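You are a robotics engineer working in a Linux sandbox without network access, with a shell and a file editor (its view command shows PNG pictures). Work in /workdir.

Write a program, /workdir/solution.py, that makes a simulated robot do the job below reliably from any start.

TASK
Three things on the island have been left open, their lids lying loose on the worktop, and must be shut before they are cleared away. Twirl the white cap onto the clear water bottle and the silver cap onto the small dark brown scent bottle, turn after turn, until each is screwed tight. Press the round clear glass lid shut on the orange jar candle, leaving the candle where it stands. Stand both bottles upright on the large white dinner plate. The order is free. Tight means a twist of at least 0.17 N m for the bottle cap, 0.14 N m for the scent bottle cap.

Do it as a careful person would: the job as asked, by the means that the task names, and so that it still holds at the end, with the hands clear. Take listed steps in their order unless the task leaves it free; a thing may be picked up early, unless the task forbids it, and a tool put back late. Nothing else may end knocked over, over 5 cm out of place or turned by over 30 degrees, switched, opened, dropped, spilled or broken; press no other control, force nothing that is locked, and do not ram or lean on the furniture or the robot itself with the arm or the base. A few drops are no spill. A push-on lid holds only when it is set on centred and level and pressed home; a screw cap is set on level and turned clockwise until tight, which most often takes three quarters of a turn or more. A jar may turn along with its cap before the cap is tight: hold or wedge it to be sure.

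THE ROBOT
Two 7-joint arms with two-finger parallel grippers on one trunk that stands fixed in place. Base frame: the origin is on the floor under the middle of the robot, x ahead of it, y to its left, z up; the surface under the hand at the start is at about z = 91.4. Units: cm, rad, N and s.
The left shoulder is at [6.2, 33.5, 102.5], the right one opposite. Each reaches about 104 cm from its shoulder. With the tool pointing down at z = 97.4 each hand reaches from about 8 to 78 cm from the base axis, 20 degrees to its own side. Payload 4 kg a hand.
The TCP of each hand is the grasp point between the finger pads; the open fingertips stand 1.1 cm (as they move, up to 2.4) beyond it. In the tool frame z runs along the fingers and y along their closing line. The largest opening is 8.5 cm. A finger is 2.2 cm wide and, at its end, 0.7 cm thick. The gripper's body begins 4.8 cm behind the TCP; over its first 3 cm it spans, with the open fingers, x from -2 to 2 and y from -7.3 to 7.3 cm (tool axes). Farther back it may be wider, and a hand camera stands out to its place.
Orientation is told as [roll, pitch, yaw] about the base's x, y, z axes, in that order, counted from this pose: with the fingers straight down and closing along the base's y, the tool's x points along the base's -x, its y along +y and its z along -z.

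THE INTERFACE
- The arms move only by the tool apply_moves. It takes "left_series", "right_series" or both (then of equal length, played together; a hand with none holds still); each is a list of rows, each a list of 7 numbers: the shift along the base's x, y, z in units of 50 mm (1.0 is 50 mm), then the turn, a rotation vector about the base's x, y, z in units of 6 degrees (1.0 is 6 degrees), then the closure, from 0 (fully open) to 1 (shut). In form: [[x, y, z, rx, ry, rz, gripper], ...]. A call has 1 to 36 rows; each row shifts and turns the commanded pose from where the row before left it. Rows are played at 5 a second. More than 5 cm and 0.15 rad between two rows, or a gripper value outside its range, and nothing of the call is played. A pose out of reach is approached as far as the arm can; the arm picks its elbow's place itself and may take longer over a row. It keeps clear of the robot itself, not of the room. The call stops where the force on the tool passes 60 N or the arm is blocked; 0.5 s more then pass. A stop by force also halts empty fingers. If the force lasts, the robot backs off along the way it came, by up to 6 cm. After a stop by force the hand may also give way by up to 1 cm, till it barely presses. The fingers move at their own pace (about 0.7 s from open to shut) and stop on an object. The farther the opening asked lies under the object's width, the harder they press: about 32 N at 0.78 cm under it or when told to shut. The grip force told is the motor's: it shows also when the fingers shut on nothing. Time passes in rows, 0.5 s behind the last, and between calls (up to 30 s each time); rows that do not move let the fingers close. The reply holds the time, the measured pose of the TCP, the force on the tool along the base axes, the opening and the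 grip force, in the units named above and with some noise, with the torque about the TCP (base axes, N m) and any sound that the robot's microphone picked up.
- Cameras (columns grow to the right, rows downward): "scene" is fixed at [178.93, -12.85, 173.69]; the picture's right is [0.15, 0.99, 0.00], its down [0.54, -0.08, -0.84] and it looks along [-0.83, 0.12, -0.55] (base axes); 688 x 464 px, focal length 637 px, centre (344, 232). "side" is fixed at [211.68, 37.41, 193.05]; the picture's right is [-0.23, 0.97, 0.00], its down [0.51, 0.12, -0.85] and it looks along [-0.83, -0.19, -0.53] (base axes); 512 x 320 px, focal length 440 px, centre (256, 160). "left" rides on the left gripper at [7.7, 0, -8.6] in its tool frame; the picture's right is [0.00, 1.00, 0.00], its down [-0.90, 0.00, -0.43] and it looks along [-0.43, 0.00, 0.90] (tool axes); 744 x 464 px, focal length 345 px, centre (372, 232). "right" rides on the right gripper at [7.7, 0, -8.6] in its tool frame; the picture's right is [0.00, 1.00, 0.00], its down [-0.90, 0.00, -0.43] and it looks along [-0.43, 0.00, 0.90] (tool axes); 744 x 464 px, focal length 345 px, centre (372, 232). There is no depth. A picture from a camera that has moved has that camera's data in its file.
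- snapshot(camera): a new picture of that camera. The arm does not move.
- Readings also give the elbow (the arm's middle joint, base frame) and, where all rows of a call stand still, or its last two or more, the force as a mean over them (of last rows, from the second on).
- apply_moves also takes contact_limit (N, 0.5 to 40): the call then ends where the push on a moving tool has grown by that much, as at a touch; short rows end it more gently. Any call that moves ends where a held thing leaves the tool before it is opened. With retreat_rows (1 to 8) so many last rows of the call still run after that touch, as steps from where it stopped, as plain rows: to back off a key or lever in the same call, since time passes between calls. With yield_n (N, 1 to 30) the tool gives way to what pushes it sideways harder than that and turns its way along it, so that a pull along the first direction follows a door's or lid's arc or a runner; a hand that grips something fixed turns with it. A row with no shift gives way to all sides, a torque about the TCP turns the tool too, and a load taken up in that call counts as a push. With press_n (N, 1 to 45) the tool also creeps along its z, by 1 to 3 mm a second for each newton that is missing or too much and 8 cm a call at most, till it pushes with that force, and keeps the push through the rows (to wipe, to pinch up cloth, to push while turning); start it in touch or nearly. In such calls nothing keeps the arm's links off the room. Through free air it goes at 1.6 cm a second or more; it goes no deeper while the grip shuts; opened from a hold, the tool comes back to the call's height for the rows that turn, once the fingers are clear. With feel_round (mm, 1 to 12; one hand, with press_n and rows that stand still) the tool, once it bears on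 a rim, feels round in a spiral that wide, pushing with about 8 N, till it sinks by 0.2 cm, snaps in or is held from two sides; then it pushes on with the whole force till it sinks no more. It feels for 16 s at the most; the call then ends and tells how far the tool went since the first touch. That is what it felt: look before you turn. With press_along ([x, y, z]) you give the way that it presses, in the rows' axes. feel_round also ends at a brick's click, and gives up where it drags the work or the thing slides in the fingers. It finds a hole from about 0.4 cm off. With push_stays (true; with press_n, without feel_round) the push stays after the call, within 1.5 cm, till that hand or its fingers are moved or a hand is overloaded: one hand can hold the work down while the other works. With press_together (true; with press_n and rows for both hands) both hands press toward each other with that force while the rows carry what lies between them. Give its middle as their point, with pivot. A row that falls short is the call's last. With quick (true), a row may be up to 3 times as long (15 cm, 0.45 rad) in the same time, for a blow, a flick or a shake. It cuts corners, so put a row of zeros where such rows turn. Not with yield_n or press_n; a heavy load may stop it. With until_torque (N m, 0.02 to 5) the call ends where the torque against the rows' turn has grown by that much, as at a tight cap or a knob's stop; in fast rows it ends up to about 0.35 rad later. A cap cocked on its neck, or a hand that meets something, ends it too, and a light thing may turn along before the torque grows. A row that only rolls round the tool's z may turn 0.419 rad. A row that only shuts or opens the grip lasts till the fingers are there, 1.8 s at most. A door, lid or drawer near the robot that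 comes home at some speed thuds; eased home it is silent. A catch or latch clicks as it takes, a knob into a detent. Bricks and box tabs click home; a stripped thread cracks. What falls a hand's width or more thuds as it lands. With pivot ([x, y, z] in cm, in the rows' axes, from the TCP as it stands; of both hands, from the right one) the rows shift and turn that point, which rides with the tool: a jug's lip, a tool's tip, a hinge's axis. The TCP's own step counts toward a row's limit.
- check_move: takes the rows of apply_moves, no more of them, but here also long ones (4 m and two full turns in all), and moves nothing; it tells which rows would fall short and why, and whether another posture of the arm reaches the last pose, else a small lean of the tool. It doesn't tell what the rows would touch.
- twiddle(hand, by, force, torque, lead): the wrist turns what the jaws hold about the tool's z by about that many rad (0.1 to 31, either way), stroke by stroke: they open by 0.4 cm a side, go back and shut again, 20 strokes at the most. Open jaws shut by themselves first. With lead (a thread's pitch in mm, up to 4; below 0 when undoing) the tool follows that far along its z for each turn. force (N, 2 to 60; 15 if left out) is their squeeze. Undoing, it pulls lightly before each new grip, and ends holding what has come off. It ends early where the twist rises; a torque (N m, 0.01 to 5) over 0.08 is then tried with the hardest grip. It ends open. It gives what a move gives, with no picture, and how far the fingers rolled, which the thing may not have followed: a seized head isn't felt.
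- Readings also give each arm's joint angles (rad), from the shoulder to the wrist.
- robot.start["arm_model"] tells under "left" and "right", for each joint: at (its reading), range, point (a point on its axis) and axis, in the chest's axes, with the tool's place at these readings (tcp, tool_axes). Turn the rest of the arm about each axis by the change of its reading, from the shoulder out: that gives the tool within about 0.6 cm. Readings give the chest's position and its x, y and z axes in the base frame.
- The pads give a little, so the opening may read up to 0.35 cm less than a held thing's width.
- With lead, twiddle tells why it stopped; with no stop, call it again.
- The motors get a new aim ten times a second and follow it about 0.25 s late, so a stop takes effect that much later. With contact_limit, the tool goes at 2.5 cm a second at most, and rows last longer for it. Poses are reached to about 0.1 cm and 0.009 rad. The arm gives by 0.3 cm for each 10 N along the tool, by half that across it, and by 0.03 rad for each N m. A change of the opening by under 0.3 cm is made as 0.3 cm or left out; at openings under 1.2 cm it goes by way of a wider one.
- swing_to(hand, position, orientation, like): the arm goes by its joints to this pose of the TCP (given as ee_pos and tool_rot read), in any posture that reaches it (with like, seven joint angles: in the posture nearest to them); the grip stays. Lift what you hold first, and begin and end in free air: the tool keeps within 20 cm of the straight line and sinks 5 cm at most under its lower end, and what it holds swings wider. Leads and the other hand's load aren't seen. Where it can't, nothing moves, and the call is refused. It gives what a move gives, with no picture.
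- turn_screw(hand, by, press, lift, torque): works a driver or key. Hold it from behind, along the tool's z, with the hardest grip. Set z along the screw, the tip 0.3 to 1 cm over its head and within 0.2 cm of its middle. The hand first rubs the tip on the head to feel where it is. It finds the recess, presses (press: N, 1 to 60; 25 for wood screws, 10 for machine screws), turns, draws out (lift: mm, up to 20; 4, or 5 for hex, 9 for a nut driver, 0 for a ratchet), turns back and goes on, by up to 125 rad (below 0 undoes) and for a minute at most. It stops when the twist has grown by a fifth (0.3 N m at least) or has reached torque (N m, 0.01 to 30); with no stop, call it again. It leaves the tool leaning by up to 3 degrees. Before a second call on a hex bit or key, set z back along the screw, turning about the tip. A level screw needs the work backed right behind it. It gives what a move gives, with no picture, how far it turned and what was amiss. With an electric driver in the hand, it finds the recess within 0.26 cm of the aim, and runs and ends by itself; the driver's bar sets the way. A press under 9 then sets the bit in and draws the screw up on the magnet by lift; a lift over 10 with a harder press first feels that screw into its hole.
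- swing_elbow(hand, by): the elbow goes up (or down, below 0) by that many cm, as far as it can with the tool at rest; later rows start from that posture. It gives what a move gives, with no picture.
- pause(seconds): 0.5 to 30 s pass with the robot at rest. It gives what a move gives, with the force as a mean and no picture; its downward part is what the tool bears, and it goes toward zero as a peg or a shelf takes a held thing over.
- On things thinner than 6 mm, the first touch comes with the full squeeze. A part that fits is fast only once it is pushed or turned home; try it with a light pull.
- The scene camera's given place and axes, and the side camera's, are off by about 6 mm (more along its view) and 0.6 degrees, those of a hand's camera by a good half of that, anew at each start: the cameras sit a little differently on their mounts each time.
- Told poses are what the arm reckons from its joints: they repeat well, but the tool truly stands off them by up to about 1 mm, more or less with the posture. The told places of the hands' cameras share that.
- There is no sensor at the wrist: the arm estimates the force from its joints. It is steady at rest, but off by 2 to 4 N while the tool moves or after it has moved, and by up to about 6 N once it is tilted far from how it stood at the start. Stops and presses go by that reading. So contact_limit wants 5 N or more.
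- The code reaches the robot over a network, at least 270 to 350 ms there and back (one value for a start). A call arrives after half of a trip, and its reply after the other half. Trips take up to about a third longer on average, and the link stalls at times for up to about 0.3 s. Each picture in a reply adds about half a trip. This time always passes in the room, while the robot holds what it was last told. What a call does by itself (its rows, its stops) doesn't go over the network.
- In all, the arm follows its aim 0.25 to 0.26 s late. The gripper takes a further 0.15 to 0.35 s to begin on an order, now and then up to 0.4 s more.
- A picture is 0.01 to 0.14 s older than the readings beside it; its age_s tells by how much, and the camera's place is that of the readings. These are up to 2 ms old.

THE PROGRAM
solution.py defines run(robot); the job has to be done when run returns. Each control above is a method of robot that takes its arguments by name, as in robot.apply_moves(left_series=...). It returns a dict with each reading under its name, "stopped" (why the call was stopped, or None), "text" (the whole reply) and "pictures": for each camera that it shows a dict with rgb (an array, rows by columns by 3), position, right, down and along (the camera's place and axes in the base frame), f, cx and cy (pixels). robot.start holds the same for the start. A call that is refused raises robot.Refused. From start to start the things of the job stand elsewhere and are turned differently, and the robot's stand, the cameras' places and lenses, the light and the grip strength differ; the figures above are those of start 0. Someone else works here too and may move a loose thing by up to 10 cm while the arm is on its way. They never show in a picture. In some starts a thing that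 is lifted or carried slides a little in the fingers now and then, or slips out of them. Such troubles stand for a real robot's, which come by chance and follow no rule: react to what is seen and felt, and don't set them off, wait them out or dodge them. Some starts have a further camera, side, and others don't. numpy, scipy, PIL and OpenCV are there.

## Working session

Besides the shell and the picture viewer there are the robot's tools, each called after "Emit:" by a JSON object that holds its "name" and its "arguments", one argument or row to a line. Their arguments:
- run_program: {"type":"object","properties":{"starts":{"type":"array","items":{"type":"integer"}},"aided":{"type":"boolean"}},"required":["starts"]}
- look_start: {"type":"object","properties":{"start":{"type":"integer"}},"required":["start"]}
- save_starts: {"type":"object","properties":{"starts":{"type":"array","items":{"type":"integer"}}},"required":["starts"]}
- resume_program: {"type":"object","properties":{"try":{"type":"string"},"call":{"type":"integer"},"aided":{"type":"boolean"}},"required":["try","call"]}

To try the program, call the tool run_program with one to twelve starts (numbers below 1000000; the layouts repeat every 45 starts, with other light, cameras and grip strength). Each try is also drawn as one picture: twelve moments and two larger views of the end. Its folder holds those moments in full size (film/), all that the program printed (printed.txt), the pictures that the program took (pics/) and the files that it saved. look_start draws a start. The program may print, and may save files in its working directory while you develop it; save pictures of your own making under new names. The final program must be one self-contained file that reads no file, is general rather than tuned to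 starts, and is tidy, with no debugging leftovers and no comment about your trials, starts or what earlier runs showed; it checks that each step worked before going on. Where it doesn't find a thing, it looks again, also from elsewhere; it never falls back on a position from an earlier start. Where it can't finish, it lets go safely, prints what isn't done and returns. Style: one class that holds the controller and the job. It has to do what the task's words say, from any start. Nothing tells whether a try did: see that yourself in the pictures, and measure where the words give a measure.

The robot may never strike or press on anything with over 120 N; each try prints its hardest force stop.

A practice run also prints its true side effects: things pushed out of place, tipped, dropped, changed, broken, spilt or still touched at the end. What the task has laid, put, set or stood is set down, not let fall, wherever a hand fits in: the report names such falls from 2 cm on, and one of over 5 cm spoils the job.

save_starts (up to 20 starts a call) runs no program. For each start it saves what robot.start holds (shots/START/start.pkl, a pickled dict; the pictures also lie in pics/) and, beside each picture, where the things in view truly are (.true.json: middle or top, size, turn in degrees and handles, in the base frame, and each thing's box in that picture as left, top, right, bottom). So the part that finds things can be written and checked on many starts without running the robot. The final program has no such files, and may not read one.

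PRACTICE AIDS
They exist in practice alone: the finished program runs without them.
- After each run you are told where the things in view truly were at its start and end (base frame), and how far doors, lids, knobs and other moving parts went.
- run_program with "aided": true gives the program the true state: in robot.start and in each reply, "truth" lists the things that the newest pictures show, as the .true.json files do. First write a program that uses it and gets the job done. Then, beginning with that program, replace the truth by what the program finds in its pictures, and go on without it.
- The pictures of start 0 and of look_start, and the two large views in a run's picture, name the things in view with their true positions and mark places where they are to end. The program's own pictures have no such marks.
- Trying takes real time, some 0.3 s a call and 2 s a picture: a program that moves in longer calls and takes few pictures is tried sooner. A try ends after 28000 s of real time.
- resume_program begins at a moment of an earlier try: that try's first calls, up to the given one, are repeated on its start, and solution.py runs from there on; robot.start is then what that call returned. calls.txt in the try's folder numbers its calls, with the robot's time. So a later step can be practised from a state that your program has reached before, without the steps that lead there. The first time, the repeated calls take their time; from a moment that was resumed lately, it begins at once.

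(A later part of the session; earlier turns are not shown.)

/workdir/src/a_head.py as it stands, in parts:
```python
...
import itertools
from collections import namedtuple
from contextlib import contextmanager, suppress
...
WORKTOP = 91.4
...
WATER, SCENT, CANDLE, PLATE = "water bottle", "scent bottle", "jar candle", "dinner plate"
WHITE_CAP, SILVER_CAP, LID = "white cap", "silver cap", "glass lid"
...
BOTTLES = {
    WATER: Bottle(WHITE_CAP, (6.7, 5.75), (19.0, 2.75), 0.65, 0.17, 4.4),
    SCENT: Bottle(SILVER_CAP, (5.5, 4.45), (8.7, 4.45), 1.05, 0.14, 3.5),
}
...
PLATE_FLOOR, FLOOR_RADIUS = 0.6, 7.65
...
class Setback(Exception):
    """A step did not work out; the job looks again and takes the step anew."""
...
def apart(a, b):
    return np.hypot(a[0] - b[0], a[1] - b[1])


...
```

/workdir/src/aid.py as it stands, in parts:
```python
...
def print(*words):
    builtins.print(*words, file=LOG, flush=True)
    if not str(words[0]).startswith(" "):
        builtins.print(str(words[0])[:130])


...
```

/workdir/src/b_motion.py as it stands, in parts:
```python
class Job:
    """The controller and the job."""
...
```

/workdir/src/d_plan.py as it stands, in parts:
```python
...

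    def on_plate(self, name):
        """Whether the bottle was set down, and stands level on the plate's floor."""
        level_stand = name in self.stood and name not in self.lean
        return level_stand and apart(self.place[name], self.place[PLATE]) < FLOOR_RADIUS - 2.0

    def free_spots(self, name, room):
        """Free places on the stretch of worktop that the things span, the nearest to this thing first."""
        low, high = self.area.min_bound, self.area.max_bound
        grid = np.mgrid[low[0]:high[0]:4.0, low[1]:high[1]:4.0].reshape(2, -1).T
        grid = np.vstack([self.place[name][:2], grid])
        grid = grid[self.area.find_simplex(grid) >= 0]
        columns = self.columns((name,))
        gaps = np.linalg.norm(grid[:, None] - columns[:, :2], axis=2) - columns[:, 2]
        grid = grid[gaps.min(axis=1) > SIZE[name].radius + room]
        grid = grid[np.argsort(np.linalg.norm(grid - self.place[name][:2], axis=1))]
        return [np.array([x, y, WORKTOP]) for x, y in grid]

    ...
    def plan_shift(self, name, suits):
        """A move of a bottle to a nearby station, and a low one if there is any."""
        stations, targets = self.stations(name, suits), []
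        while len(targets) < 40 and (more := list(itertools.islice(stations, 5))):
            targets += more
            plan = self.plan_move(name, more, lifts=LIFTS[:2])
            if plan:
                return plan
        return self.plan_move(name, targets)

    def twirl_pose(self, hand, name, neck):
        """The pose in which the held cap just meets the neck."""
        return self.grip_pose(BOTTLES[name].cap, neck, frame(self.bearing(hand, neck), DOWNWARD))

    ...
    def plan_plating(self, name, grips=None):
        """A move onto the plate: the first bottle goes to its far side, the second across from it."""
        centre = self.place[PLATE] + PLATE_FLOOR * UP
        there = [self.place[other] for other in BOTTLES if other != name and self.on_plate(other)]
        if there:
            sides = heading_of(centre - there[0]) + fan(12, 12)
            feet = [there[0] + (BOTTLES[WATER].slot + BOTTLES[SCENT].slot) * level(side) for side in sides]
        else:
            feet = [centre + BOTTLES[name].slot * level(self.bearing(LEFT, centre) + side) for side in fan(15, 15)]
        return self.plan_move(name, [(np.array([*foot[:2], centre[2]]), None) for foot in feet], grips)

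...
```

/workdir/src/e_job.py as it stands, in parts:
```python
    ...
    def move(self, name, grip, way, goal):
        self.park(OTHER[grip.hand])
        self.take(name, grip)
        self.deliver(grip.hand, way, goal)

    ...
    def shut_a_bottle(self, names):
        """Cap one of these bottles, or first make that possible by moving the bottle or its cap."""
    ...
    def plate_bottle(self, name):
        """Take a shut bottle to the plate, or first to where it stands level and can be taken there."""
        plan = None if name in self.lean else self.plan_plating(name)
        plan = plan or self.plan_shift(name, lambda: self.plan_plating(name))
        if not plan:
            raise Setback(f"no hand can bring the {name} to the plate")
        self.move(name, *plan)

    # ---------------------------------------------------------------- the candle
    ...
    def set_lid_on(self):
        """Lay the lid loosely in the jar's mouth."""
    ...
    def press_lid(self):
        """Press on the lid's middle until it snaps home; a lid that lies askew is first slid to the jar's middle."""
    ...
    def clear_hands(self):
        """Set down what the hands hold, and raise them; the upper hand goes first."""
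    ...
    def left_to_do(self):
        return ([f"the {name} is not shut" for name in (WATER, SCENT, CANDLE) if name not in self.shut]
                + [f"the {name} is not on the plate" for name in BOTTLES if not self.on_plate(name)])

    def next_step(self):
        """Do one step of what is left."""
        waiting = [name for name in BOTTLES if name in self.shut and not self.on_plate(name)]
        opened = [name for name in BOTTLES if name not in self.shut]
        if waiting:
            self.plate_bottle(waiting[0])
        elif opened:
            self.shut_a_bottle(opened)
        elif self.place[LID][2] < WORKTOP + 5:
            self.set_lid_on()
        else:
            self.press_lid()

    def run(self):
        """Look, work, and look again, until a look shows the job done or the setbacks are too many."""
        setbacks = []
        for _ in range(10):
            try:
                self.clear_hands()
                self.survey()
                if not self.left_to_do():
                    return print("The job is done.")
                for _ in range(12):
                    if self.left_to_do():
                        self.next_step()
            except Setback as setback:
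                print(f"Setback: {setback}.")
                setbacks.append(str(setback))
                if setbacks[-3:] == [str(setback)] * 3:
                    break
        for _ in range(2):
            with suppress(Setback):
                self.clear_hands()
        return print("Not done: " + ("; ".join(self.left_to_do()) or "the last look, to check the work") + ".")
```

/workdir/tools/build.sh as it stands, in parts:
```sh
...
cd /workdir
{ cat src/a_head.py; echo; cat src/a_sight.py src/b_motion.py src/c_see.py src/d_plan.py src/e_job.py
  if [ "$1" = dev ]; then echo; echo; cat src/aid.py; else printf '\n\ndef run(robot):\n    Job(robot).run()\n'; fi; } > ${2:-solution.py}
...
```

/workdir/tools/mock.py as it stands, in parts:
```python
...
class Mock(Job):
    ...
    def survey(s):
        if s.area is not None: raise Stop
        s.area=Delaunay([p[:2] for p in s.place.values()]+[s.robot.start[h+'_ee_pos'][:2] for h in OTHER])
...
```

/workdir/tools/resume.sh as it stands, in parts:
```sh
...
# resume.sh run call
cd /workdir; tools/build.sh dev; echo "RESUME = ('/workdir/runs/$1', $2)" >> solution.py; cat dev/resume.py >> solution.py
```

```bash
cd /workdir && cat src/c_see.py; cat dev/faults2.py; cat src/aid.py
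```

```text
    # ---------------------------------------------------------------- seeing

    def shot(self, camera, picture=None):
        picture = picture or self.robot.snapshot(camera=camera)["pictures"][camera]
        if camera in OTHER:
            return Shot(camera, picture, self.pose(camera), self.opening(camera))
        return Shot(camera, picture, None, None)

    def view(self, shot):
        """The shot's camera and edges, without what its own fingers cover."""
        view = view_of(shot.picture, self.mount.get(shot.camera, np.zeros(6)))
        fingers = []
        if shot.tool:
            half, tip = shot.opening / 2, fingertip(shot.opening)
            pad = [(1.2, half - 0.1, tip + 0.1), (1.2, half + 0.9, tip + 0.1), (1.2, half - 0.1, tip - 4),
                   (1.3, half + 1.6, tip - 3)]
            links = [(1.5, half + 0.1, tip - 3.8), (1.5, half + 2.3, tip - 3.6), (2, half + 4.6, tip - 6),
                     (2, 7.3, -7.5), (2, 0.4, -7)]
            for part, side in itertools.product((pad, links), (-1, 1)):
                corners = np.array([(flip * x, side * y, z) for x, y, z in part for flip in (-1, 1)])
                fingers.append(shot.tool.p + corners @ shot.tool.R.T)
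        return masked(view._replace(edges=edge_maps(shot.picture["rgb"])), fingers)

    def look(self, camera):
        return self.view(self.shot(camera))

    def calibrate_hand(self, hand, shots):
        """Set the hand's camera right, so that its pictures agree about the worktop's speckles."""
        pictures = [shot.picture for shot in shots if shot.camera == hand]
        pairs = [(a, b, *speckle_pairs(a, b)) for a, b in itertools.combinations(pictures, 2)]
        self.mount[hand] = fit_mount(lambda mount: np.concatenate(
            [(on_worktop(view_of(a, mount), in_a) - on_worktop(view_of(b, mount), in_b))[:, :2].ravel() / 0.08
             for a, b, in_a, in_b in pairs]), 0.3, 0.006)

    def calibrate_scene(self, shot):
        """Set the scene camera right, so that it shows the things where the hands' cameras found them."""
        view = self.view(shot)
        middles, pixels = [], []
        for name in (PLATE, CANDLE, LID, *BOTTLES):
            rough = self.best_match(name, [view], self.place[name], [self.yaw], lattice(6.0, 0.4), 0.2)
            middles.append(self.place[name] + SIZE[name].height / 2 * UP)
            pixels.append(project(view, self.refine(name, [view], rough).foot + SIZE[name].height / 2 * UP))
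        self.mount[shot.camera] = fit_mount(
            lambda mount: (project(view_of(shot.picture, mount), np.array(middles)) - pixels).ravel(), 0.8, 0.01)

    def solids(self, name, foot, yaw):
        """The corners of the solids that the thing looks like, with its cap once that is on."""
        circle = section = np.array([level(angle) for angle in np.arange(40) * np.pi / 20])
        if name == SCENT:
            section = (np.sign(circle) * np.abs(circle) ** (2 / SCENT_SQUARENESS) * [1, SCENT_ASPECT, 0]) @ spin(-yaw * UP)
        parts = [(section, rings, 0.0) for rings in SOLIDS[name]]
        if name in BOTTLES and name in self.shut:
            parts[-1] = circle, SOLIDS[BOTTLES[name].cap][0], SIZE[name].height - BOTTLES[name].seat - 0.25
        lean = self.lean.get(name, UPRIGHT)
        return [foot + np.vstack([radius * shape + (base + z) * UP for z, radius in rings]) @ lean.T
                for shape, rings, base in parts]

    def has_room(self, name, feet, others):
        """Which of these places the thing can have, beside the others; a bottle may be on the plate."""
        free = np.ones(len(feet), bool)
        for other, foot in others.items():
            stacked = {name, other} == {LID, CANDLE} or (PLATE in (name, other) and {name, other} & set(BOTTLES))
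            if other != name and not stacked:
                free &= np.hypot(*(feet - foot)[:, :2].T) > 0.75 * (SIZE[name].radius + SIZE[other].radius)
        return free

    def best_match(self, name, views, foot, yaws, shifts, grain, others=None, known=False):
        """The best of these shifts and yaws; what the views leave open about a known thing stays as it was."""
        matches = []
        for yaw in yaws if name == SCENT else [self.yaw]:
            merits = scores = agreement(views, self.solids(name, foot, yaw), shifts, grain) / CLARITY[name]
            scores *= self.has_room(name, foot + shifts, others or {})
            if known:
                change = np.hypot(np.linalg.norm(foot + shifts - self.place[name], axis=1), 4 * (yaw - self.yaw))
                merits = scores - 0.3 * np.tanh(change / 0.5) ** 2
            best = merits.argmax()
            matches.append((merits[best], Match(scores[best], foot + shifts[best], yaw)))
        return max(matches, key=lambda pair: pair[0])[1]

    def refine(self, name, views, match, known=False):
        for step, turn in ((0.2, 0.09), (0.05, 0.03)):
            yaws = match.yaw + turn * np.arange(-2, 3)
            match = self.best_match(name, views, match.foot, yaws, lattice(4 * step, step), step / 2, known=known)
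        return match

    def search(self, name, views, middle, reach, others):
        """The best matches for a thing that stands on the worktop or in the plate, within reach of middle."""
        step = 0.8 if name == SCENT else 0.5
        rough = [self.best_match(name, views, np.array([*middle[:2], WORKTOP]) + cell, ALL_YAWS,
                                 lattice(4.0, step), 0.47 * step, others) for cell in lattice(reach - 4.0, 8.0)]
        matches = []
        for match in sorted(rough, key=lambda match: -match.score)[:6]:
            if name in BOTTLES and PLATE in others and apart(match.foot, others[PLATE]) < FLOOR_RADIUS + 2:
                match.foot[2] += PLATE_FLOOR
            matches.append(self.refine(name, views, match))
        return sorted(matches, key=lambda match: -match.score)

    def fit_lean(self, name, views, upright, centre):
        """The match of a bottle in the plate; with one side up on the slope it leans inward, and that is noted."""
        inward, trials = level(heading_of(centre - upright.foot)), []
        for angle in np.radians((9, 14, 19)):
            self.lean[name] = spin(np.cross(UP, inward) * angle)
            foot = upright.foot + angle * (3.0 * UP - SIZE[name].height / 2 * inward)
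            rough = self.best_match(name, views, foot, ALL_YAWS, lattice(4.0, 0.5), 0.25)
            trials.append((self.refine(name, views, rough), self.lean.pop(name)))
        leaning, lean = max(trials, key=lambda trial: trial[0].score)
        if leaning.score < upright.score + 0.15:
            return upright
        self.lean[name] = lean
        return leaning

    def find_all(self, views, least):
        """The best match for each thing that lies or stands by itself, and those that score under least."""
        found, middle, self.lean = {}, np.array([64.0, 0.0]), {}

        def search(name):
            return self.search(name, views, middle, 52.0, {other: match.foot for other, match in found.items()})

        for name in (PLATE, CANDLE, SCENT, WATER):
            found[name] = search(name)[0]
            if name in BOTTLES and found[name].foot[2] > WORKTOP:
                found[name] = self.fit_lean(name, views, found[name], found[PLATE].foot)
        if CANDLE not in self.shut:
            mouth = found[CANDLE].foot + (SIZE[CANDLE].height - PLUG_HEIGHT) * UP
            on_jar = self.refine(LID, views, self.best_match(LID, views, mouth, [0.0], lattice(3.0, 0.4), 0.2))
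            lying = [match for match in search(LID) if apart(match.foot, mouth) > 8]
            found[LID] = max([on_jar, *lying], key=lambda match: match.score)
        tall = [self.solids(name, found[name].foot, found[name].yaw)[0] for name in (CANDLE, *BOTTLES)]
        views = [masked(view, tall) for view in views]
        caps = [bottle.cap for name, bottle in BOTTLES.items() if name not in self.shut]
        choices = [choice for choice in itertools.product(*map(search, caps))
                   if all(apart(a.foot, b.foot) > 2.5 for a, b in itertools.combinations(choice, 2))]
        found.update(zip(caps, max(choices, key=lambda choice: sum(match.score for match in choice), default=())))
        return found, [name for name in dict.fromkeys((*found, *caps)) if name not in found or found[name].score < least]

    def survey(self):
        """Find all things afresh, from more places if the first ones do not show them."""
        first = not self.mount
        shots = [self.shot(hand, self.robot.start["pictures"][hand]) for hand in OTHER if self.state is self.robot.start]
        for lookouts, least in zip(LOOKOUTS, (0.7, 0.6)):
            for hand in OTHER:
                side = np.sign(self.arms[hand]["shoulder"][1])
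                if self.mount or hand == RIGHT:
                    self.park(OTHER[hand])
                for x, y, z, heading, pitch in lookouts:
                    R = frame(side * np.radians(heading), np.radians(pitch))
                    self.fly(hand, Pose(np.array([x, side * y, z], float), R))
                    self.set_jaws(hand, FULL_OPENING)
                    shots.append(self.shot(hand))
            for hand in OTHER if first else ():
                self.calibrate_hand(hand, shots)
            found, missing = self.find_all([self.view(shot) for shot in shots], least)
            if not missing:
                break
        else:
            raise Setback(f"the {missing[0]} is nowhere to be seen")
        self.place, self.yaw = {name: match.foot for name, match in found.items()}, found[SCENT].yaw
        if self.area is None:
            hands = [self.robot.start[f"{hand}_ee_pos"] for hand in OTHER]
            self.area = Delaunay([point[:2] for point in (*self.place.values(), *hands)])
            self.calibrate_scene(self.shot("scene", self.robot.start["pictures"]["scene"]))

    def recheck(self, name, views):
        """The thing's best match near its known place; a clearly better one farther off means that it was moved."""
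        known = self.place[name]
        rough = self.best_match(name, views, known, [self.yaw], lattice(0.8, 0.4), 0.2, known=True)
        here = self.refine(name, views, rough, known=True)
        if here.score < 0.85:
            there = self.search(name, views, known, 12.0, self.place)[0]
            turned = abs(wrap(there.yaw - here.yaw, np.pi)) > 0.3
            if there.score > max(0.75, 1.3 * here.score) and (apart(there.foot, known) > 1.5 or turned):
                self.place[name] = there.foot
                raise Setback(f"the {name} has been moved")
        return here

    def watch(self, hand):
        """Make sure that the plate and the tall things have kept their places, on the worktop or in this hand."""
        views = [self.look(hand), self.look("scene")]
        if self.held[hand] and self.held[hand].name in BOTTLES:
            self.follow_slide(hand, views)
        for name in (WATER, SCENT, CANDLE, PLATE):
            if name not in [load.name for load in self.held.values() if load]:
                self.recheck(name, views)

    def confirm(self, hand, name):
        """The place of a thing that the hand's camera must now see where it is thought to be."""
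        match = self.recheck(name, [self.look(hand)])
        if match.score < 0.42:
            raise Setback(f"the {name} is not where it was")
        self.place[name] = match.foot
        if name == SCENT:
            self.yaw = match.yaw
        return match.foot

    def follow_slide(self, hand, views):
        """Measure how far the held bottle or cap has slid down in the fingers, and allow for that from now on."""
        name, width, offset = self.held[hand]
        now = self.pose(hand)
        if name in BOTTLES:
            play, drops, grain = lattice(1.5, 0.3), np.arange(-1.0, 7.0, 0.1), 0.1
        else:
            play, drops, grain = lattice(0.1, 0.1), np.arange(-1.6, 1.0, 0.04), 0.033
        shifts = np.vstack([play - drop * UP for drop in drops])
        match = self.best_match(name, views, self.place[name], [self.yaw], shifts, grain, known=True)
        if match.score > 0.5:
            self.held[hand] = Load(name, width, offset + (match.foot - self.place[name]) * UP @ now.R)
        self.check_hold(hand)

    def inspect(self, hand, name):
        """Go to where the hand's camera has a good view of a thing, and confirm its place."""
        top = self.place[name] + SIZE[name].height * UP
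        for pitch in np.radians((55, 40, 25, 10)):
            R = frame(self.bearing(hand, top), pitch)
            pose = Pose(top - R @ [-3.0, 0, 14.0], R)
            pose = shifted(pose, max(FLIGHT_Z - 3 - pose.p[2], 0) * UP)
            if self.posture(hand, pose) is not None:
                self.fly(hand, pose)
                self.set_jaws(hand, FULL_OPENING)
                return self.confirm(hand, name)
        raise Setback(f"the {hand} hand gets no view of the {name}")



class Faulty(Logged):
    """Drops each bottle once over the plate."""
    dropped = ()

    def touch_down(self, hand, height):
        load = self.held[hand]
        if load and load.name in BOTTLES and load.name not in self.dropped and apart(self.pose(hand).p, self.place[PLATE]) < 8:
            self.dropped += (load.name,)
            self.go(hand, shifted(self.pose(hand), -3 * UP + self.rng.uniform(-1, 1, 3) * [1.0, 1.0, 0] * (len(self.dropped) == 1)))
            self.set_jaws(hand, min(load.width + 1.3, 8.5))
            raise Setback("FAULT: dropped the " + load.name)
        super().touch_down(hand, height)


def run(robot):
    pickle.dump({c: dict(p, rgb=cv2.imencode(".png", p["rgb"])[1]) for c, p in robot.start["pictures"].items()}, open("start_pics.pkl", "wb"))
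    pickle.dump({k: v for k, v in robot.start.items() if k != "pictures"}, open("start_state.pkl", "wb"))
    j = Faulty(robot)
    j.rng = np.random.default_rng(int(robot.start["pictures"]["scene"]["rgb"].sum()))
    j.run()
import builtins, pickle, time, traceback
LOG = open("log.txt", "w")


def print(*words):
    builtins.print(*words, file=LOG, flush=True)
    if not str(words[0]).startswith(" "):
        builtins.print(str(words[0])[:130])


TRUE = {"water bottle": WATER, "room scent bottle": SCENT, "jar candle": CANDLE, "dinner plate": PLATE,
        "bottle cap": WHITE_CAP, "scent bottle cap": SILVER_CAP, "candle lid": LID}


class Logged(Job):
    count = 0
    truth = {}

    def call(self, control, **arguments):
        t = time.time()
        try:
            r = super().call(control, **arguments)
        except Setback as e:
            print("   REFUSED", control, e); raise
        hand = arguments.get("hand") or next(k for k in arguments if "series" in k).split("_")[0]
        extra = [x for x in r["text"].split("\n") if not x.startswith(("left_", "right_", "chest", "clock", "left joints", "right joints"))]
        opts = {k: v for k, v in arguments.items() if "series" not in k and k not in ("hand", "position", "orientation", "like")}
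        self.count += 1
        who = [f.name for f in traceback.extract_stack()[:-1] if f.name not in ("call", "play", "go", "run", "next_step", "<module>", "stand_still")][-2:]
        print("  #%d t=%.0f %s %s %s p=%s w=%.2f gf=%.0f F=%s q=%s %s (%.0fs)" % (
            self.count, r["clock"], "/".join(who), hand[0], opts or "", r[hand + "_ee_pos"], r[hand + "_opening"], r[hand + "_finger_force"],
            r[hand + "_ft_force"], np.round(r[hand + "_joint angles"], 1).tolist(),
            "; ".join(extra).replace("; the commanded pose now lies on the row's line, as far along as the tool got", "").replace("the force on the tool changed by as much as was asked", "touch"), time.time() - t))
        return r

    def shot(self, camera, picture=None):
        if picture is not None:
            return super().shot(camera, picture)
        r = self.robot.snapshot(camera=camera)
        self.count += 1
        pic = r["pictures"][camera]
        tag = [f.name for f in traceback.extract_stack()[:-1] if f.name not in ("look", "<listcomp>")][-1]
        truth = {TRUE[t["name"]]: t for t in r.get("truth") or [] if t["name"] in TRUE}
        self.truth = {**self.truth, **truth}
        state = {k: v for k, v in self.state.items() if k not in ("pictures", "truth", "arm_model", "text")}
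        small = dict(pic, rgb=cv2.imencode(".png", pic["rgb"])[1])
        pickle.dump({"pic": small, "truth": truth, "state": state, "camera": camera, "tag": tag, "held": {h: l and tuple(l) for h, l in self.held.items()},
                     "place": dict(self.place), "yaw": self.yaw, "shut": set(self.shut), "mount": dict(self.mount)},
                    open("s_%03d_%s_%s.pkl" % (self.count, camera, tag), "wb"))
        for name, t in truth.items():
            if t["tilt"] > 6 and name != LID:
                print("   TILTED", name, t["centre"], t["tilt"])
            for hand, load in self.held.items():
                if load and load.name == name and name != LID and abs(self.pose(hand).p[2] + (self.pose(hand).R @ load.offset)[2] - t["foot_top_z"][0]) > 0.6:
                    print("   SLID", name, round(self.pose(hand).p[2] + (self.pose(hand).R @ load.offset)[2] - t["foot_top_z"][0], 2))
        return super().shot(camera, pic)

    def error(self, name, match):
        t = self.truth.get(name)
        text = "%s %s s=%.2f" % (name, match.foot.round(1).tolist(), match.score)
        if t:
            text += " err=%s" % (match.foot - [*t["centre"][:2], t["foot_top_z"][0]]).round(2).tolist()
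            if name == SCENT:
                text += " yaw err %.0f" % np.degrees(wrap(match.yaw - np.radians(t["yaw"]), np.pi))
        return text

    def find_all(self, views, least):
        t = time.process_time()
        found, missing = super().find_all(views, least)
        print("   mounts", {k: (v * [1, 1, 1, 57, 57, 57]).round(2).tolist() for k, v in self.mount.items()})
        for name, match in found.items():
            print("   found", self.error(name, match))
        print("   missing", missing, "%.0fs" % (time.process_time() - t))
        return found, missing

    def follow_slide(self, hand, views):
        name = self.held[hand].name
        before = self.place[name][2]
        super().follow_slide(hand, views)
        slide = before - self.place[name][2]
        t = self.truth.get(name)
        print("   slide %s %.2f" % (name, slide), "err", t and (self.place[name] - [*t["centre"][:2], t["foot_top_z"][0]]).round(2).tolist())

    def refine(self, name, views, match, **options):
        match = super().refine(name, views, match, **options)
        stack = [f.name for f in traceback.extract_stack()]
        if stack[-2] == "set_cap_on" or (stack[-2] == "recheck" and "confirm" in stack):
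            print("   saw", self.error(name, match))
        return match


def run(robot):
    pickle.dump({c: dict(p, rgb=cv2.imencode(".png", p["rgb"])[1]) for c, p in robot.start["pictures"].items()}, open("start_pics.pkl", "wb"))
    pickle.dump({k: v for k, v in robot.start.items() if k != "pictures"}, open("start_state.pkl", "wb"))
    Logged(robot).run()
```

```bash
cd /workdir && ls runs | tail -8; ls runs/031_start151 | head -80; tail -40 runs/031_start151/log.txt | cut -c1-260; cat tools/mock.py; cat tools/mockall.sh
```

```text
030_start147
030_start148
031_start149
031_start150
031_start151
031_start154
031_start156
031_start160
calls.txt
film
film.png
log.txt
pics
printed.txt
s_002_left_survey.pkl
s_004_left_survey.pkl
s_008_right_survey.pkl
s_010_right_survey.pkl
s_013_left_watch.pkl
s_014_scene_watch.pkl
s_016_left_confirm.pkl
s_023_right_watch.pkl
s_024_scene_watch.pkl
s_026_right_confirm.pkl
s_030_right_set_cap_on.pkl
s_050_left_watch.pkl
s_051_scene_watch.pkl
s_053_left_watch.pkl
s_054_scene_watch.pkl
s_061_left_survey.pkl
s_063_left_survey.pkl
s_067_right_survey.pkl
s_069_right_survey.pkl
s_074_left_watch.pkl
s_075_scene_watch.pkl
s_077_left_confirm.pkl
s_082_left_watch.pkl
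s_083_scene_watch.pkl
s_085_left_watch.pkl
s_086_scene_watch.pkl
s_090_left_confirm.pkl
s_094_left_watch.pkl
s_095_scene_watch.pkl
s_097_left_confirm.pkl
s_104_right_watch.pkl
s_105_scene_watch.pkl
s_107_right_confirm.pkl
s_113_right_set_cap_on.pkl
s_122_left_watch.pkl
s_123_scene_watch.pkl
s_125_left_watch.pkl
s_126_scene_watch.pkl
s_133_left_survey.pkl
s_135_left_survey.pkl
s_139_right_survey.pkl
s_141_right_survey.pkl
s_144_left_survey.pkl
s_146_left_survey.pkl
s_149_right_survey.pkl
s_151_right_survey.pkl
s_154_left_survey.pkl
s_156_left_survey.pkl
s_159_right_survey.pkl
s_161_right_survey.pkl
solution.py
start_pics.pkl
start_state.pkl
  #137 t=363 fly/swing r  p=[41.99, -17.96, 134.0] w=4.07 gf=0 F=[0.0, 0.0, 0.9] q=[0.3, -0.0, -0.2, 1.0, 0.1, 1.7, -0.2]  (5s)
  #138 t=365 survey/set_jaws r  p=[41.96, -18.0, 133.99] w=8.53 gf=0 F=[-0.4, 1.1, 0.6] q=[0.3, -0.0, -0.2, 1.0, 0.1, 1.7, -0.2]  (2s)
  #140 t=367 survey/fly r  p=[68.03, -12.01, 131.07] w=8.53 gf=0 F=[-1.9, 0.6, 0.3] q=[0.3, 0.4, -0.1, 0.9, 0.2, 1.2, -0.2]  (3s)
   mounts {'left': [-0.15, -0.14, 0.24, -0.1, -0.15, 0.03], 'right': [0.17, -0.28, -0.67, 0.09, -0.06, 0.42], 'scene': [-0.3, 0.01, -0.2, -0.12, 0.19, 0.02]}
   found dinner plate [56.0, 26.8, 91.4] s=0.77 err=[0.4, -0.15, 0.0]
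   found jar candle [66.4, -7.1, 91.4] s=1.20 err=[0.1, 0.0, 0.0]
   found scent bottle [52.6, 25.8, 92.0] s=1.15 err=[-0.0, 0.25, 0.0] yaw err 9
   found water bottle [60.2, 26.6, 92.0] s=0.97 err=[0.05, 0.2, 0.0]
   found glass lid [75.2, -25.0, 91.4] s=1.04 err=[0.15, 0.0, 0.0]
   missing [] 9s
Setback: no hand can bring the scent bottle to the plate.
  #142 t=386 fly/swing r  p=[29.12, -60.56, 128.41] w=8.53 gf=0 F=[0.0, 0.3, 0.0] q=[-0.8, -0.0, 0.1, 1.1, 0.0, 1.8, 0.0]  (15s)
  #143 t=390 fly/swing l  p=[42.0, 18.04, 134.0] w=8.36 gf=0 F=[-1.4, -0.1, -0.7] q=[0.3, -0.0, -0.2, 1.0, 0.1, 1.7, -0.2]  (6s)
  #145 t=393 survey/fly l  p=[67.96, 11.93, 131.07] w=8.40 gf=0 F=[-1.7, 0.4, 0.4] q=[0.3, 0.3, -0.1, 0.9, 0.2, 1.2, -0.2]  (3s)
  #147 t=397 fly/swing l  p=[29.11, 60.57, 128.42] w=8.40 gf=0 F=[1.1, -0.8, 0.6] q=[-0.7, -0.0, 0.2, 1.1, 0.0, 1.8, 0.0]  (5s)
  #148 t=402 fly/swing r  p=[42.02, -17.94, 133.95] w=8.53 gf=0 F=[-0.3, -1.2, 1.2] q=[0.3, -0.0, -0.2, 1.0, 0.1, 1.7, -0.2]  (5s)
  #150 t=405 survey/fly r  p=[67.95, -12.17, 131.17] w=8.53 gf=0 F=[-0.7, 0.3, 0.6] q=[0.3, 0.3, -0.1, 0.9, 0.2, 1.1, -0.2]  (3s)
   mounts {'left': [-0.15, -0.14, 0.24, -0.1, -0.15, 0.03], 'right': [0.17, -0.28, -0.67, 0.09, -0.06, 0.42], 'scene': [-0.3, 0.01, -0.2, -0.12, 0.19, 0.02]}
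   found dinner plate [55.8, 26.8, 91.4] s=0.76 err=[0.25, -0.25, 0.0]
   found jar candle [66.2, -6.8, 91.4] s=1.20 err=[-0.05, 0.3, 0.0]
   found scent bottle [52.6, 25.8, 92.0] s=1.12 err=[-0.05, 0.2, 0.0] yaw err 7
   found water bottle [60.2, 26.6, 92.0] s=0.97 err=[-0.05, 0.25, 0.0]
   found glass lid [75.2, -25.0, 91.4] s=1.02 err=[0.15, 0.05, 0.0]
   missing [] 8s
Setback: no hand can bring the scent bottle to the plate.
  #152 t=423 fly/swing r  p=[29.2, -60.63, 128.43] w=8.53 gf=0 F=[-1.3, 0.6, 1.5] q=[-0.7, -0.0, 0.2, 1.1, 0.0, 1.8, 0.0]  (18s)
  #153 t=427 fly/swing l  p=[41.98, 17.99, 133.99] w=8.36 gf=0 F=[0.9, 1.0, -0.2] q=[0.3, -0.0, -0.1, 1.0, 0.1, 1.7, -0.2]  (4s)
  #155 t=430 survey/fly l  p=[68.0, 11.95, 131.1] w=8.40 gf=0 F=[-0.7, -0.3, -0.2] q=[0.3, 0.3, -0.1, 0.9, 0.2, 1.1, -0.1]  (3s)
  #157 t=436 fly/swing l  p=[29.07, 60.54, 128.44] w=8.36 gf=0 F=[0.3, -1.4, 0.9] q=[-0.7, -0.0, 0.2, 1.1, 0.0, 1.8, 0.0]  (5s)
  #158 t=440 fly/swing r  p=[42.05, -17.94, 134.02] w=8.53 gf=0 F=[-1.0, -0.1, 1.4] q=[0.3, -0.0, -0.1, 1.0, 0.1, 1.7, -0.2]  (4s)
  #160 t=442 survey/fly r  p=[67.99, -12.08, 131.01] w=8.53 gf=0 F=[-0.8, 0.2, 0.5] q=[0.3, 0.3, -0.1, 0.9, 0.1, 1.1, -0.2]  (2s)
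   mounts {'left': [-0.15, -0.14, 0.24, -0.1, -0.15, 0.03], 'right': [0.17, -0.28, -0.67, 0.09, -0.06, 0.42], 'scene': [-0.3, 0.01, -0.2, -0.12, 0.19, 0.02]}
   found dinner plate [55.9, 26.8, 91.4] s=0.76 err=[0.3, -0.2, 0.0]
   found jar candle [66.4, -7.0, 91.4] s=1.18 err=[0.05, 0.05, 0.0]
   found scent bottle [52.6, 25.8, 92.0] s=1.19 err=[-0.0, 0.2, 0.0] yaw err 7
   found water bottle [60.4, 26.4, 92.0] s=1.00 err=[0.2, -0.05, 0.0]
   found glass lid [75.1, -24.9, 91.4] s=1.04 err=[0.1, 0.1, 0.0]
   missing [] 9s
Setback: no hand can bring the scent bottle to the plate.
Not done: the jar candle is not shut; the scent bottle is not on the plate.
import sys,pickle,json,glob,time,io,contextlib
src=''.join(open('src/'+f).read() for f in sys.argv[1].split(','))
exec(src)
TRUE = {"water bottle": WATER, "room scent bottle": SCENT, "jar candle": CANDLE, "dinner plate": PLATE,
        "bottle cap": WHITE_CAP, "scent bottle cap": SILVER_CAP, "candle lid": LID}
class Rb:
    class Refused(Exception): pass
    def __init__(s,st): s.start=st
def layout(s):
    T={}
    for f in glob.glob(f'shots/{s}/pics/*.true.json'):
        for t in json.load(open(f))['things']: T[TRUE[t['name']]]=t
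    P={k:np.array([*t['centre'][:2],WORKTOP]) for k,t in T.items()}
    if WHITE_CAP not in P: P[WHITE_CAP]=P[SILVER_CAP]-[0,40,0]
    lids=json.load(open('tools/lids.json')) if glob.glob('tools/lids.json') else {}
    y=float(np.clip(round(P[WHITE_CAP][1]/5)*5,-40,-20)); P[LID]=np.array([*lids.get(str(s%45),(70 if all(apart((70,y),q)>SIZE[k].radius+6.5 for k,q in P.items()) else 80,y)),WORKTOP],float)
    return P,np.radians(T[SCENT]['yaw'])
class Mock(Job):
    def setq(s,h,q):
        p=s.forward(h,q)[0]
        s.state[h+'_joint angles']=q; s.state[h+'_ee_pos']=p.p
        s.state[h+'_tool_rot']=Rotation.from_matrix(p.R@TOOL_DOWN@spin([1e-6,1e-6,0])).as_euler('xyz')
    def call(s,control,**k):
        s.state=dict(s.state,stopped=None,text='heard: snap'); s.snapped=True
        if control=='swing_to':
            h=k['hand']; goal=Pose(np.array(k['position']),Rotation.from_euler('xyz',k['orientation']).as_matrix()@TOOL_DOWN)
            q=s.follow(h,np.array(k['like']),goal)[0]
            if q is None: q=np.array(k['like'])
            low=min(s.forward(h,x)[0].p[2] for x in np.linspace(s.angles(h),q,20))
            if low<FLIGHT_Z-5: s.log.append('dip%.0f'%low)
            s.setq(h,q); s.swings=getattr(s,'swings',0)+1
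        elif control=='twiddle': s.state['stopped']='torque asked'; s.state['fingers rolled']=4.5
        else:
            h=LEFT if 'left_series' in k else RIGHT
            p=s.pose(h); q=s.angles(h); rows=k[h+'_series']
            if 'contact_limit' in k: rows=rows[:max(1,len(rows)-3 if len(rows)<14 else 10)]; s.state['stopped']='force'
            for r in rows:
                p=Pose(p.p+np.array(r[:3])*5,spin(np.radians(np.array(r[3:6])*6))@p.R)
                s.real=True; q2=s.follow(h,q,p)[0]; s.real=False
                if q2 is None: s.log.append('LIMIT %s %s'%(h,q.round(1))); q2=s.posture(h,p); q2=q if q2 is None else q2
                q=q2
            s.setq(h,q); s.state[h+'_opening']=(1-r[6])*FULL_OPENING+0.6*(s.held[h] is not None); s.state[h+'_finger_force']=20
        return s.state
    real=False
    def within_range(s,h,q):
        if not s.real: return super().within_range(h,q)
        lo,hi=s.arms[h]['range'].T; return bool(np.all((q>lo+.02)&(q<hi-.02)) and q[3]>0.25)
    def check_hold(s,h):
        n,w,o=s.held[h]; now=s.pose(h); s.place[n]=now.p+now.R@o
    def look(s,c): return None
    def refine(s,n,v,m,known=False): return m
    def follow_slide(s,h,v): pass
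    def touch_down(s,h,z):
        s.play(h,[shifted(s.pose(h),(z-s.pose(h).p[2])*UP)],1.0)
    def survey(s):
        if s.area is not None: raise Stop
        s.area=Delaunay([p[:2] for p in s.place.values()]+[s.robot.start[h+'_ee_pos'][:2] for h in OTHER])
    def confirm(s,h,n): return s.place[n]
    def inspect(s,h,n): return s.place[n]
    def watch(s,h): pass
    def slide(s,h,n): return 0.0
    def note(s,*a): pass
    def lower(s,h,by,pace=0.2):
        s.play(h,[shifted(s.pose(h),-(by-0.9+0.1*(pace>0.2))*UP)],1.0); return True
    def find_neck(s,h,n): return s.place[n]+SIZE[n].height*UP,np.array([0,0,2.57])
    def lid_in_hand(s,h): return s.held[h][2]
    def take(s,n,g):
        s.log.append('%s:%s(%.0f,w%.0f%s)'%(g.hand[0],n[:2],np.degrees(wrap(g.heading-s.bearing(g.hand,s.place[n]))),g.width,'' if g.way[-1].R[2,2]>-.7 else ',top') if n in BOTTLES else 'c'); super().take(n,g)
    def deliver(s,h,way,goal):
        s.log.append('>(%.0f,%.0f)h%.0f'%(*way[-1].p[:2],way[0].p[2]-s.pose(h).p[2])); super().deliver(h,way,goal)
    def set_lid_on(s): s.log.append('lid'); super().set_lid_on()
    def clear_hands(s): pass
    def next_step(s):
        try: super().next_step()
        except Setback as e: s.log.append('FAIL '+str(e)); raise Stop
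class Stop(Exception): pass
import signal,traceback
def _to(*a): raise TimeoutError
signal.signal(signal.SIGALRM,_to)
rng=np.random.default_rng(int(sys.argv[5]) if len(sys.argv)>5 else 0)
for s in range(int(sys.argv[2]),int(sys.argv[3])):
    st=pickle.load(open(f'shots/{s}/start.pkl','rb'))
    j=Mock(Rb(st)); j.place,j.yaw=layout(s); j.log=[]
    if len(sys.argv)>4 and float(sys.argv[4])>0:
        for _ in range(100):
            n=rng.choice(list(j.place)); p=j.place[n]+float(sys.argv[4])*level(rng.uniform(0,6.3))
            if n in (CANDLE,PLATE) and apart(p,(0,0))>apart(j.place[n],(0,0)): continue
            if p[0]>22 and all(apart(p,q)>SIZE[n].radius+SIZE[m].radius+1 for m,q in j.place.items() if m!=n): j.place[n]=p; j.log.append('[%s %s]'%(n,p[:2].round())); break
    t=time.time(); signal.alarm(90)
    try:
        with contextlib.redirect_stdout(io.StringIO()): j.run()
    except TimeoutError: j.log.append('TIMEOUT '+' '.join(f.name for f in traceback.extract_tb(sys.exc_info()[2]) if f.name.startswith(('plan','free','bring','plate'))))
    except Stop: pass
    if j.left_to_do(): j.log.append('NOTDONE')
    print(s,'%.1fs'%(time.time()-t),'sw%d'%getattr(j,'swings',0),' '.join(j.log)[:300],flush=True)
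#!/bin/bash
F=a_head.py,a_sight.py,b_motion.py,c_see.py,d_plan.py,e_job.py
(timeout 560 python3 tools/mock.py $F 0 22 $1 $2 > /tmp/m1.txt 2>&1 &  timeout 560 python3 tools/mock.py $F 22 45 $1 $2 > /tmp/m2.txt 2>&1; wait); cat /tmp/m1.txt /tmp/m2.txt
```

```bash
cd /workdir && python - <<'E'
import re
p='src/d_plan.py'; s=open(p).read()
old=s[s.index('    def on_plate(self, name):'):s.index('    def free_spots')]
new='''    def on_plate(self, name):
        """Whether the bottle stands level on the plate's floor."""
        return name not in self.lean and apart(self.place[name], self.place[PLATE]) < FLOOR_RADIUS - 2.0

    def is_plated(self, name):
        """Whether the bottle is on the plate and has been left there on purpose."""
        return name in self.stood and self.on_plate(name)

'''
s=s.replace(old,new)
s=s.replace("if other != name and self.on_plate(other)]","if other != name and self.is_plated(other)]")
open(p,'w').write(s)
p='src/e_job.py'; s=open(p).read()
s=s.replace('''        if not plan:
            raise Setback(f"no hand can bring the {name} to the plate")
        self.move(name, *plan)
''','''        if plan:
            self.move(name, *plan)
        elif self.on_plate(name):
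            self.stood.add(name)
        else:
            raise Setback(f"no hand can bring the {name} to the plate")
''')
s=s.replace('''for name in BOTTLES if not self.on_plate(name)])''','''for name in BOTTLES if not self.is_plated(name)])''')
old=s[s.index('    def next_step(self):'):s.index('    def run(self):')]
new='''    def next_step(self, candle_first):
        """Do one step of what is left."""
        waiting = [name for name in BOTTLES if name in self.shut and not self.is_plated(name)]
        opened = [name for name in BOTTLES if name not in self.shut]
        if CANDLE not in self.shut and (candle_first or not waiting + opened):
            if self.place[LID][2] < WORKTOP + 5:
                self.set_lid_on()
            else:
                self.press_lid()
        elif waiting:
            self.plate_bottle(waiting[0])
        else:
            self.shut_a_bottle(opened)

'''
s=s.replace(old,new)
old=s[s.index('    def run(self):'):]
new='''    def run(self):
        """Look, work, and look again, until a look shows the job done or the setbacks are too many."""
        setbacks = Counter()
        for _ in range(12):
            try:
                self.clear_hands()
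                self.survey()
                if not self.left_to_do():
                    return print("The job is done.")
                for _ in range(12):
                    if self.left_to_do():
                        self.next_step(candle_first=max(setbacks.values(), default=0) > 1)
            except Setback as setback:
                print(f"Setback: {setback}.")
                setbacks[str(setback)] += 1
                if setbacks[str(setback)] > 4:
                    break
        for _ in range(2):
            with suppress(Setback):
                self.clear_hands()
        return print("Not done: " + ("; ".join(self.left_to_do()) or "the last look, to check the work") + ".")
'''
s=s.replace(old,new)
open(p,'w').write(s)
p='src/a_head.py'; s=open(p).read()
s=s.replace("from collections import namedtuple","from collections import Counter, namedtuple")
open(p,'w').write(s)
p='tools/mock.py'; s=open(p).read()
s=s.replace("def next_step(s):\n        try: super().next_step()","def next_step(s,candle_first):\n        try: super().next_step(candle_first or bool(os.environ.get('CF')))").replace("import sys,","import os,sys,")
open(p,'w').write(s)
E
grep -n "on_plate\|is_plated" src/*.py; (OMP_NUM_THREADS=1 CF=1 tools/mockall.sh) | cut -c1-200
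```

```text
src/d_plan.py:13:    def on_plate(self, name):
src/d_plan.py:17:    def is_plated(self, name):
src/d_plan.py:19:        return name in self.stood and self.on_plate(name)
src/d_plan.py:202:        there = [self.place[other] for other in BOTTLES if other != name and self.is_plated(other)]
src/e_job.py:201:        elif self.on_plate(name):
src/e_job.py:323:                + [f"the {name} is not on the plate" for name in BOTTLES if not self.is_plated(name)])
src/e_job.py:327:        waiting = [name for name in BOTTLES if name in self.shut and not self.is_plated(name)]
0 3.6s sw15 lid l:wa(12,w6) >(50,-10)h2 l:wa(0,w6) c >(99,23)h11 r:sc(-29,w7) >(50,14)h7 r:sc(19,w7) c r:sc(19,w7) >(49,14)h2 l:sc(-35,w4) >(91,24)h7
1 1.2s sw12 lid dip119 l:wa(0,w6) c >(71,15)h7 l:sc(69,w4,top) >(29,3)h2 r:sc(69,w4) c >(65,21)h17
2 1.7s sw12 lid l:wa(-12,w6) c >(78,1)h7 l:sc(-56,w4,top) >(48,20)h2 r:sc(22,w7) c >(72,6)h7
3 5.6s sw11 lid l:wa(0,w6) >(44,-14)h2 l:wa(0,w6) c >(75,27)h7 r:sc(-20,w4) >(56,6)h2 r:sc(-0,w4) c >(67,28)h7
4 0.6s sw11 lid dip119 l:wa(-72,w6) c >(83,11)h7 r:sc(19,w4) c >(75,13)h7
5 0.7s sw12 lid dip119 l:wa(24,w6) c >(72,31)h10 l:sc(80,w4,top) >(40,6)h2 r:sc(38,w7) c >(64,31)h7
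6 2.2s sw13 lid dip118 l:wa(0,w6) c >(101,22)h7 r:sc(9,w4) >(55,7)h2 r:sc(-0,w4) c l:sc(67,w4) >(93,23)h7
7 3.5s sw11 lid l:wa(-12,w6) c >(76,20)h7 l:sc(73,w4,top) >(50,24)h2 r:sc(27,w7) c >(68,22)h7
8 7.0s sw14 lid dip119 l:sc(-16,w4,top) >(39,-13)h2 r:sc(59,w4) c l:sc(-35,w4) >(88,23)h17 l:wa(0,w6) >(55,-30)h2 l:wa(0,w6) c >(80,24)h11
9 5.8s sw11 lid r:wa(0,w3,top) >(37,-11)h7 l:wa(-24,w6) c >(86,24)h17 r:sc(8,w4,top) >(49,1)h2 r:sc(35,w4) c >(78,25)h7
10 3.2s sw15 lid dip119 l:wa(24,w6) >(47,-12)h2 l:wa(0,w6) c >(100,18)h7 l:sc(7,w4,top) >(43,20)h2 r:sc(16,w7) c l:sc(-0,w4,top) >(43,20)h2 l:sc(-55,w7) >(92,20)h7
11 3.9s sw14 lid dip117 l:sc(-28,w7) >(54,-4)h2 l:sc(-76,w4) c >(91,1)h7 r:wa(0,w3,top) >(45,-3)h2 l:wa(-24,w6) c >(83,4)h7
12 2.6s sw11 lid dip119 l:wa(0,w6) >(38,6)h17 l:wa(-48,w6) c >(73,30)h7 r:sc(75,w7) c >(65,30)h7
13 3.2s sw14 lid l:wa(60,w6) >(55,-20)h2 l:wa(12,w6) dip113 c >(104,11)h11 r:sc(-26,w4,top) >(51,-8)h2 l:sc(-19,w7) c >(96,13)h7
14 0.8s sw12 lid dip119 l:wa(24,w6) c >(89,7)h7 r:sc(-70,w4,top) >(44,-2)h2 r:sc(55,w7) c >(81,10)h7
15 20.7s sw10 lid dip119 l:wa(0,w6) c >(81,21)h7 l:sc(-4,w7) >(55,-4)h2 l:sc(-78,w4) c >(73,23)h7
16 0.9s sw8 lid l:wa(-36,w6) c >(60,25)h7 l:sc(-58,w7) c >(52,27)h7
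17 1.6s sw12 lid dip119 l:wa(-60,w6) c >(79,20)h7 r:sc(79,w4,top) >(34,-4)h2 r:sc(55,w7) c >(71,22)h7
18 0.6s sw11 lid dip119 l:wa(0,w6) c >(89,21)h11 r:sc(13,w4) c >(82,22)h7
19 2.8s sw14 lid dip119 l:wa(0,w6) >(45,-2)h2 l:wa(-36,w6) c >(102,21)h7 l:sc(-4,w4) >(45,-10)h2 r:sc(67,w4) c l:sc(-35,w4) >(94,22)h7
20 2.2s sw13 lid dip119 l:wa(0,w3,top) >(41,0)h2 l:wa(-36,w6) c >(87,26)h7 l:sc(-80,w4,top) >(53,0)h2 r:sc(20,w7) c >(79,27)h7
21 10.2s sw13 lid dip119 l:wa(0,w6) >(50,-9)h2 l:wa(0,w6) c >(97,24)h7 r:sc(16,w7) >(54,3)h2 r:sc(-14,w7) c l:sc(-35,w4) >(89,25)h7
22 1.6s sw12 lid l:wa(-72,w6) c >(70,17)h7 r:sc(62,w4) >(46,2)h7 r:sc(35,w4) dip106 c >(62,17)h7
23 1.3s sw12 lid dip119 dip118 l:wa(0,w6) c >(96,15)h7 l:sc(52,w4) >(48,2)h2 r:sc(-21,w7) c >(89,13)h7
24 3.4s sw13 lid dip119 l:wa(-72,w6) c >(95,21)h17 l:sc(-23,w4) >(58,11)h2 r:sc(-8,w7) c l:sc(-35,w4) >(87,22)h7
25 2.1s sw13 lid dip116 l:wa(-48,w6) c >(73,8)h7 r:sc(84,w4,top) >(45,2)h2 l:sc(-64,w4) c >(65,11)h7
26 3.8s sw12 lid dip119 l:wa(-36,w6) c >(95,12)h10 r:sc(41,w4) >(59,9)h2 r:sc(55,w7) c >(87,14)h7
27 16.7s sw12 lid dip118 l:wa(0,w6) >(54,-18)h2 l:wa(0,w6) c >(79,15)h7 r:sc(-49,w4) >(50,-2)h2 r:sc(35,w4) c >(71,17)h7
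28 0.7s sw11 lid dip119 r:wa(0,w3,top) >(54,-18)h2 l:wa(-48,w6) c >(85,12)h7 r:sc(63,w7) c >(77,14)h7
29 0.1s sw0 lid FAIL no hand can bring the lid to the candle NOTDONE
30 2.8s sw14 lid dip119 l:wa(-24,w6) c >(96,18)h7 r:sc(53,w4) >(59,15)h2 r:sc(35,w4) dip110 c r:sc(35,w4) >(59,15)h2 l:sc(61,w4) >(88,20)h7
31 1.3s sw9 lid l:wa(0,w6) >(38,-23)h2 l:wa(0,w6) c >(76,27)h11 r:sc(34,w7) c >(68,28)h7
32 1.4s sw13 lid r:wa(0,w3,top) >(41,-18)h2 l:wa(0,w6) c >(103,15)h7 r:sc(73,w4) c l:sc(-28,w4) >(96,17)h7
33 2.5s sw10 lid l:wa(0,w6) c >(76,13)h7 l:sc(-38,w4) >(40,-20)h2 l:sc(-0,w4) c >(68,15)h7
34 1.5s sw11 lid dip119 l:wa(-36,w6) c >(53,31)h7 l:sc(-36,w4) >(34,-8)h2 r:sc(48,w4) c >(46,31)h7
35 0.8s sw13 lid l:wa(0,w6) c >(96,19)h7 r:sc(34,w7) c l:sc(-51,w7) >(88,21)h7
36 0.6s sw11 lid dip119 l:wa(-24,w6) c >(93,16)h10 r:sc(35,w4) c >(85,18)h7
37 1.5s sw12 lid l:wa(0,w6) c >(98,11)h11 r:sc(-47,w4) >(56,10)h2 r:sc(-0,w4) c l:sc(65,w4) >(91,13)h7
38 1.6s sw15 lid l:wa(24,w6) >(46,-19)h2 l:wa(0,w6) c >(95,30)h7 r:sc(100,w4,top) >(41,6)h2 r:sc(55,w7) c l:sc(-39,w7) >(87,31)h7
39 2.1s sw11 lid r:wa(0,w3,top) >(48,-21)h2 l:wa(-36,w6) c >(63,28)h7 l:sc(-79,w4,top) >(37,-6)h2 r:sc(52,w4) c >(56,29)h7
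40 3.4s sw14 lid l:wa(36,w6) >(55,-18)h2 l:wa(12,w6) c >(70,21)h7 r:sc(32,w4) >(55,-6)h2 l:sc(-55,w7) c >(62,23)h7
41 1.8s sw12 lid dip119 l:wa(-48,w6) c >(75,19)h7 r:sc(-62,w4,top) >(30,-3)h2 r:sc(55,w7) c >(67,21)h7
42 1.7s sw12 lid dip119 l:wa(-24,w6) c >(75,33)h7 r:sc(6,w4) >(37,20)h2 r:sc(35,w4) c >(67,31)h7
43 2.6s sw12 lid dip119 l:wa(0,w6) >(46,-12)h2 l:wa(0,w6) c >(77,7)h7 l:sc(-13,w4,top) >(54,20)h2 r:sc(27,w7) c >(70,11)h7
44 2.0s sw12 lid l:wa(0,w3,top) >(42,-4)h2 l:wa(-36,w6) c >(86,24)h7 r:sc(43,w4) c >(78,25)h7
```

```bash
cd /workdir && python - <<'E'
p='src/e_job.py'; s=open(p).read()
old=s[s.index('    def run(self):'):]
new='''    def run(self):
        """Look, work, and look again, until a look shows the job done or the setbacks are too many."""
        setbacks = []
        for _ in range(12):
            try:
                self.clear_hands()
                self.survey()
                if not self.left_to_do():
                    return print("The job is done.")
                for _ in range(12):
                    if self.left_to_do():
                        self.next_step(candle_first=len(setbacks) in (3, 5, 7))
            except Setback as setback:
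                print(f"Setback: {setback}.")
                setbacks.append(str(setback))
                if setbacks.count(str(setback)) > 4:
                    break
        for _ in range(2):
            with suppress(Setback):
                self.clear_hands()
        return print("Not done: " + ("; ".join(self.left_to_do()) or "the last look, to check the work") + ".")
'''
s=s.replace(old,new)
s=s.replace('"""Do one step of what is left."""','"""Do one step of what is left; the candle comes last, unless another order is to be tried."""')
open(p,'w').write(s)
p='src/a_head.py'; s=open(p).read()
s=s.replace("from collections import Counter, namedtuple","from collections import namedtuple")
open(p,'w').write(s)
for f in "a_head a_sight b_motion c_see d_plan e_job".split():
    s=open(f'src/{f}.py').read().strip('\n')+'\n'
    open(f'src/{f}.py','w').write(s)
open('tools/build.sh','w').write('''#!/bin/bash
# build.sh [dev] -> solution.py
cd /workdir
{ cat src/a_head.py; echo; echo; cat src/a_sight.py; echo; echo; cat src/b_motion.py; echo; cat src/c_see.py; echo; cat src/d_plan.py; echo; cat src/e_job.py
  if [ "$1" = dev ]; then echo; echo; cat src/aid.py; else printf '\\n\\ndef run(robot):\\n    Job(robot).run()\\n'; fi; } > ${2:-solution.py}
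python -c "import ast,sys; ast.parse(open('${2:-solution.py}').read())" && wc -l ${2:-solution.py}
''')
E
tools/build.sh && (python -m pyflakes solution.py; python -m pycodestyle --max-line-length=125 solution.py) 2>&1 | head; awk 'length>120{print FILENAME":"FNR": "length}' solution.py; grep -n -B3 -A2 "^class Job\|# ------" solution.py | head -80
```

```text
1385 solution.py
python3.13: No module named pyflakes
python3.13: No module named pycodestyle
solution.py:589: 123
solution.py:673: 121
solution.py:678: 121
solution.py:895: 122
253-    return found * sizes
254-
255-
256:class Job:
257-    """The controller and the job."""
258-
--
266-        self.mount, self.shut, self.stood = {}, set(), set()
267-        self.snapped = self.wary = False
268-
269:    # ---------------------------------------------------------------- model of the arms
270-
271-    def read_arm(self, hand):
--
396-                return None
397-        return angles
398-
399:    # ---------------------------------------------------------------- moving
400-
401-    def call(self, control, **arguments):
--
537-        if np.linalg.norm(self.pose(hand).p - spot) > 2:
538-            self.fly(hand, Pose(spot, frame(heading, np.radians(75))))
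539-
540:    # ---------------------------------------------------------------- seeing
541-
542-    def shot(self, camera, picture=None):
--
758-                return self.confirm(hand, name)
759-        raise Setback(f"the {hand} hand gets no view of the {name}")
760-
761:    # ---------------------------------------------------------------- planning
762-
763-    @contextmanager
--
1021-                    return way
1022-        return None
1023-
1024:    # ---------------------------------------------------------------- taking and setting down
1025-
1026-    def is_empty(self, hand):
--
1117-        self.take(name, grip)
1118-        self.deliver(grip.hand, way, goal)
1119-
1120:    # ---------------------------------------------------------------- the bottles
1121-
1122-    def try_neck(self, hand, on, seat):
--
1225-        else:
1226-            raise Setback(f"no hand can bring the {name} to the plate")
1227-
1228:    # ---------------------------------------------------------------- the candle
1229-
1230-    def first_able(self, name, planner, task):
--
1311-        if CANDLE not in self.shut:
1312-            raise Setback("the lid did not snap home")
1313-
1314:    # ---------------------------------------------------------------- the job
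1315-
1316-    def put_down(self, hand):
```

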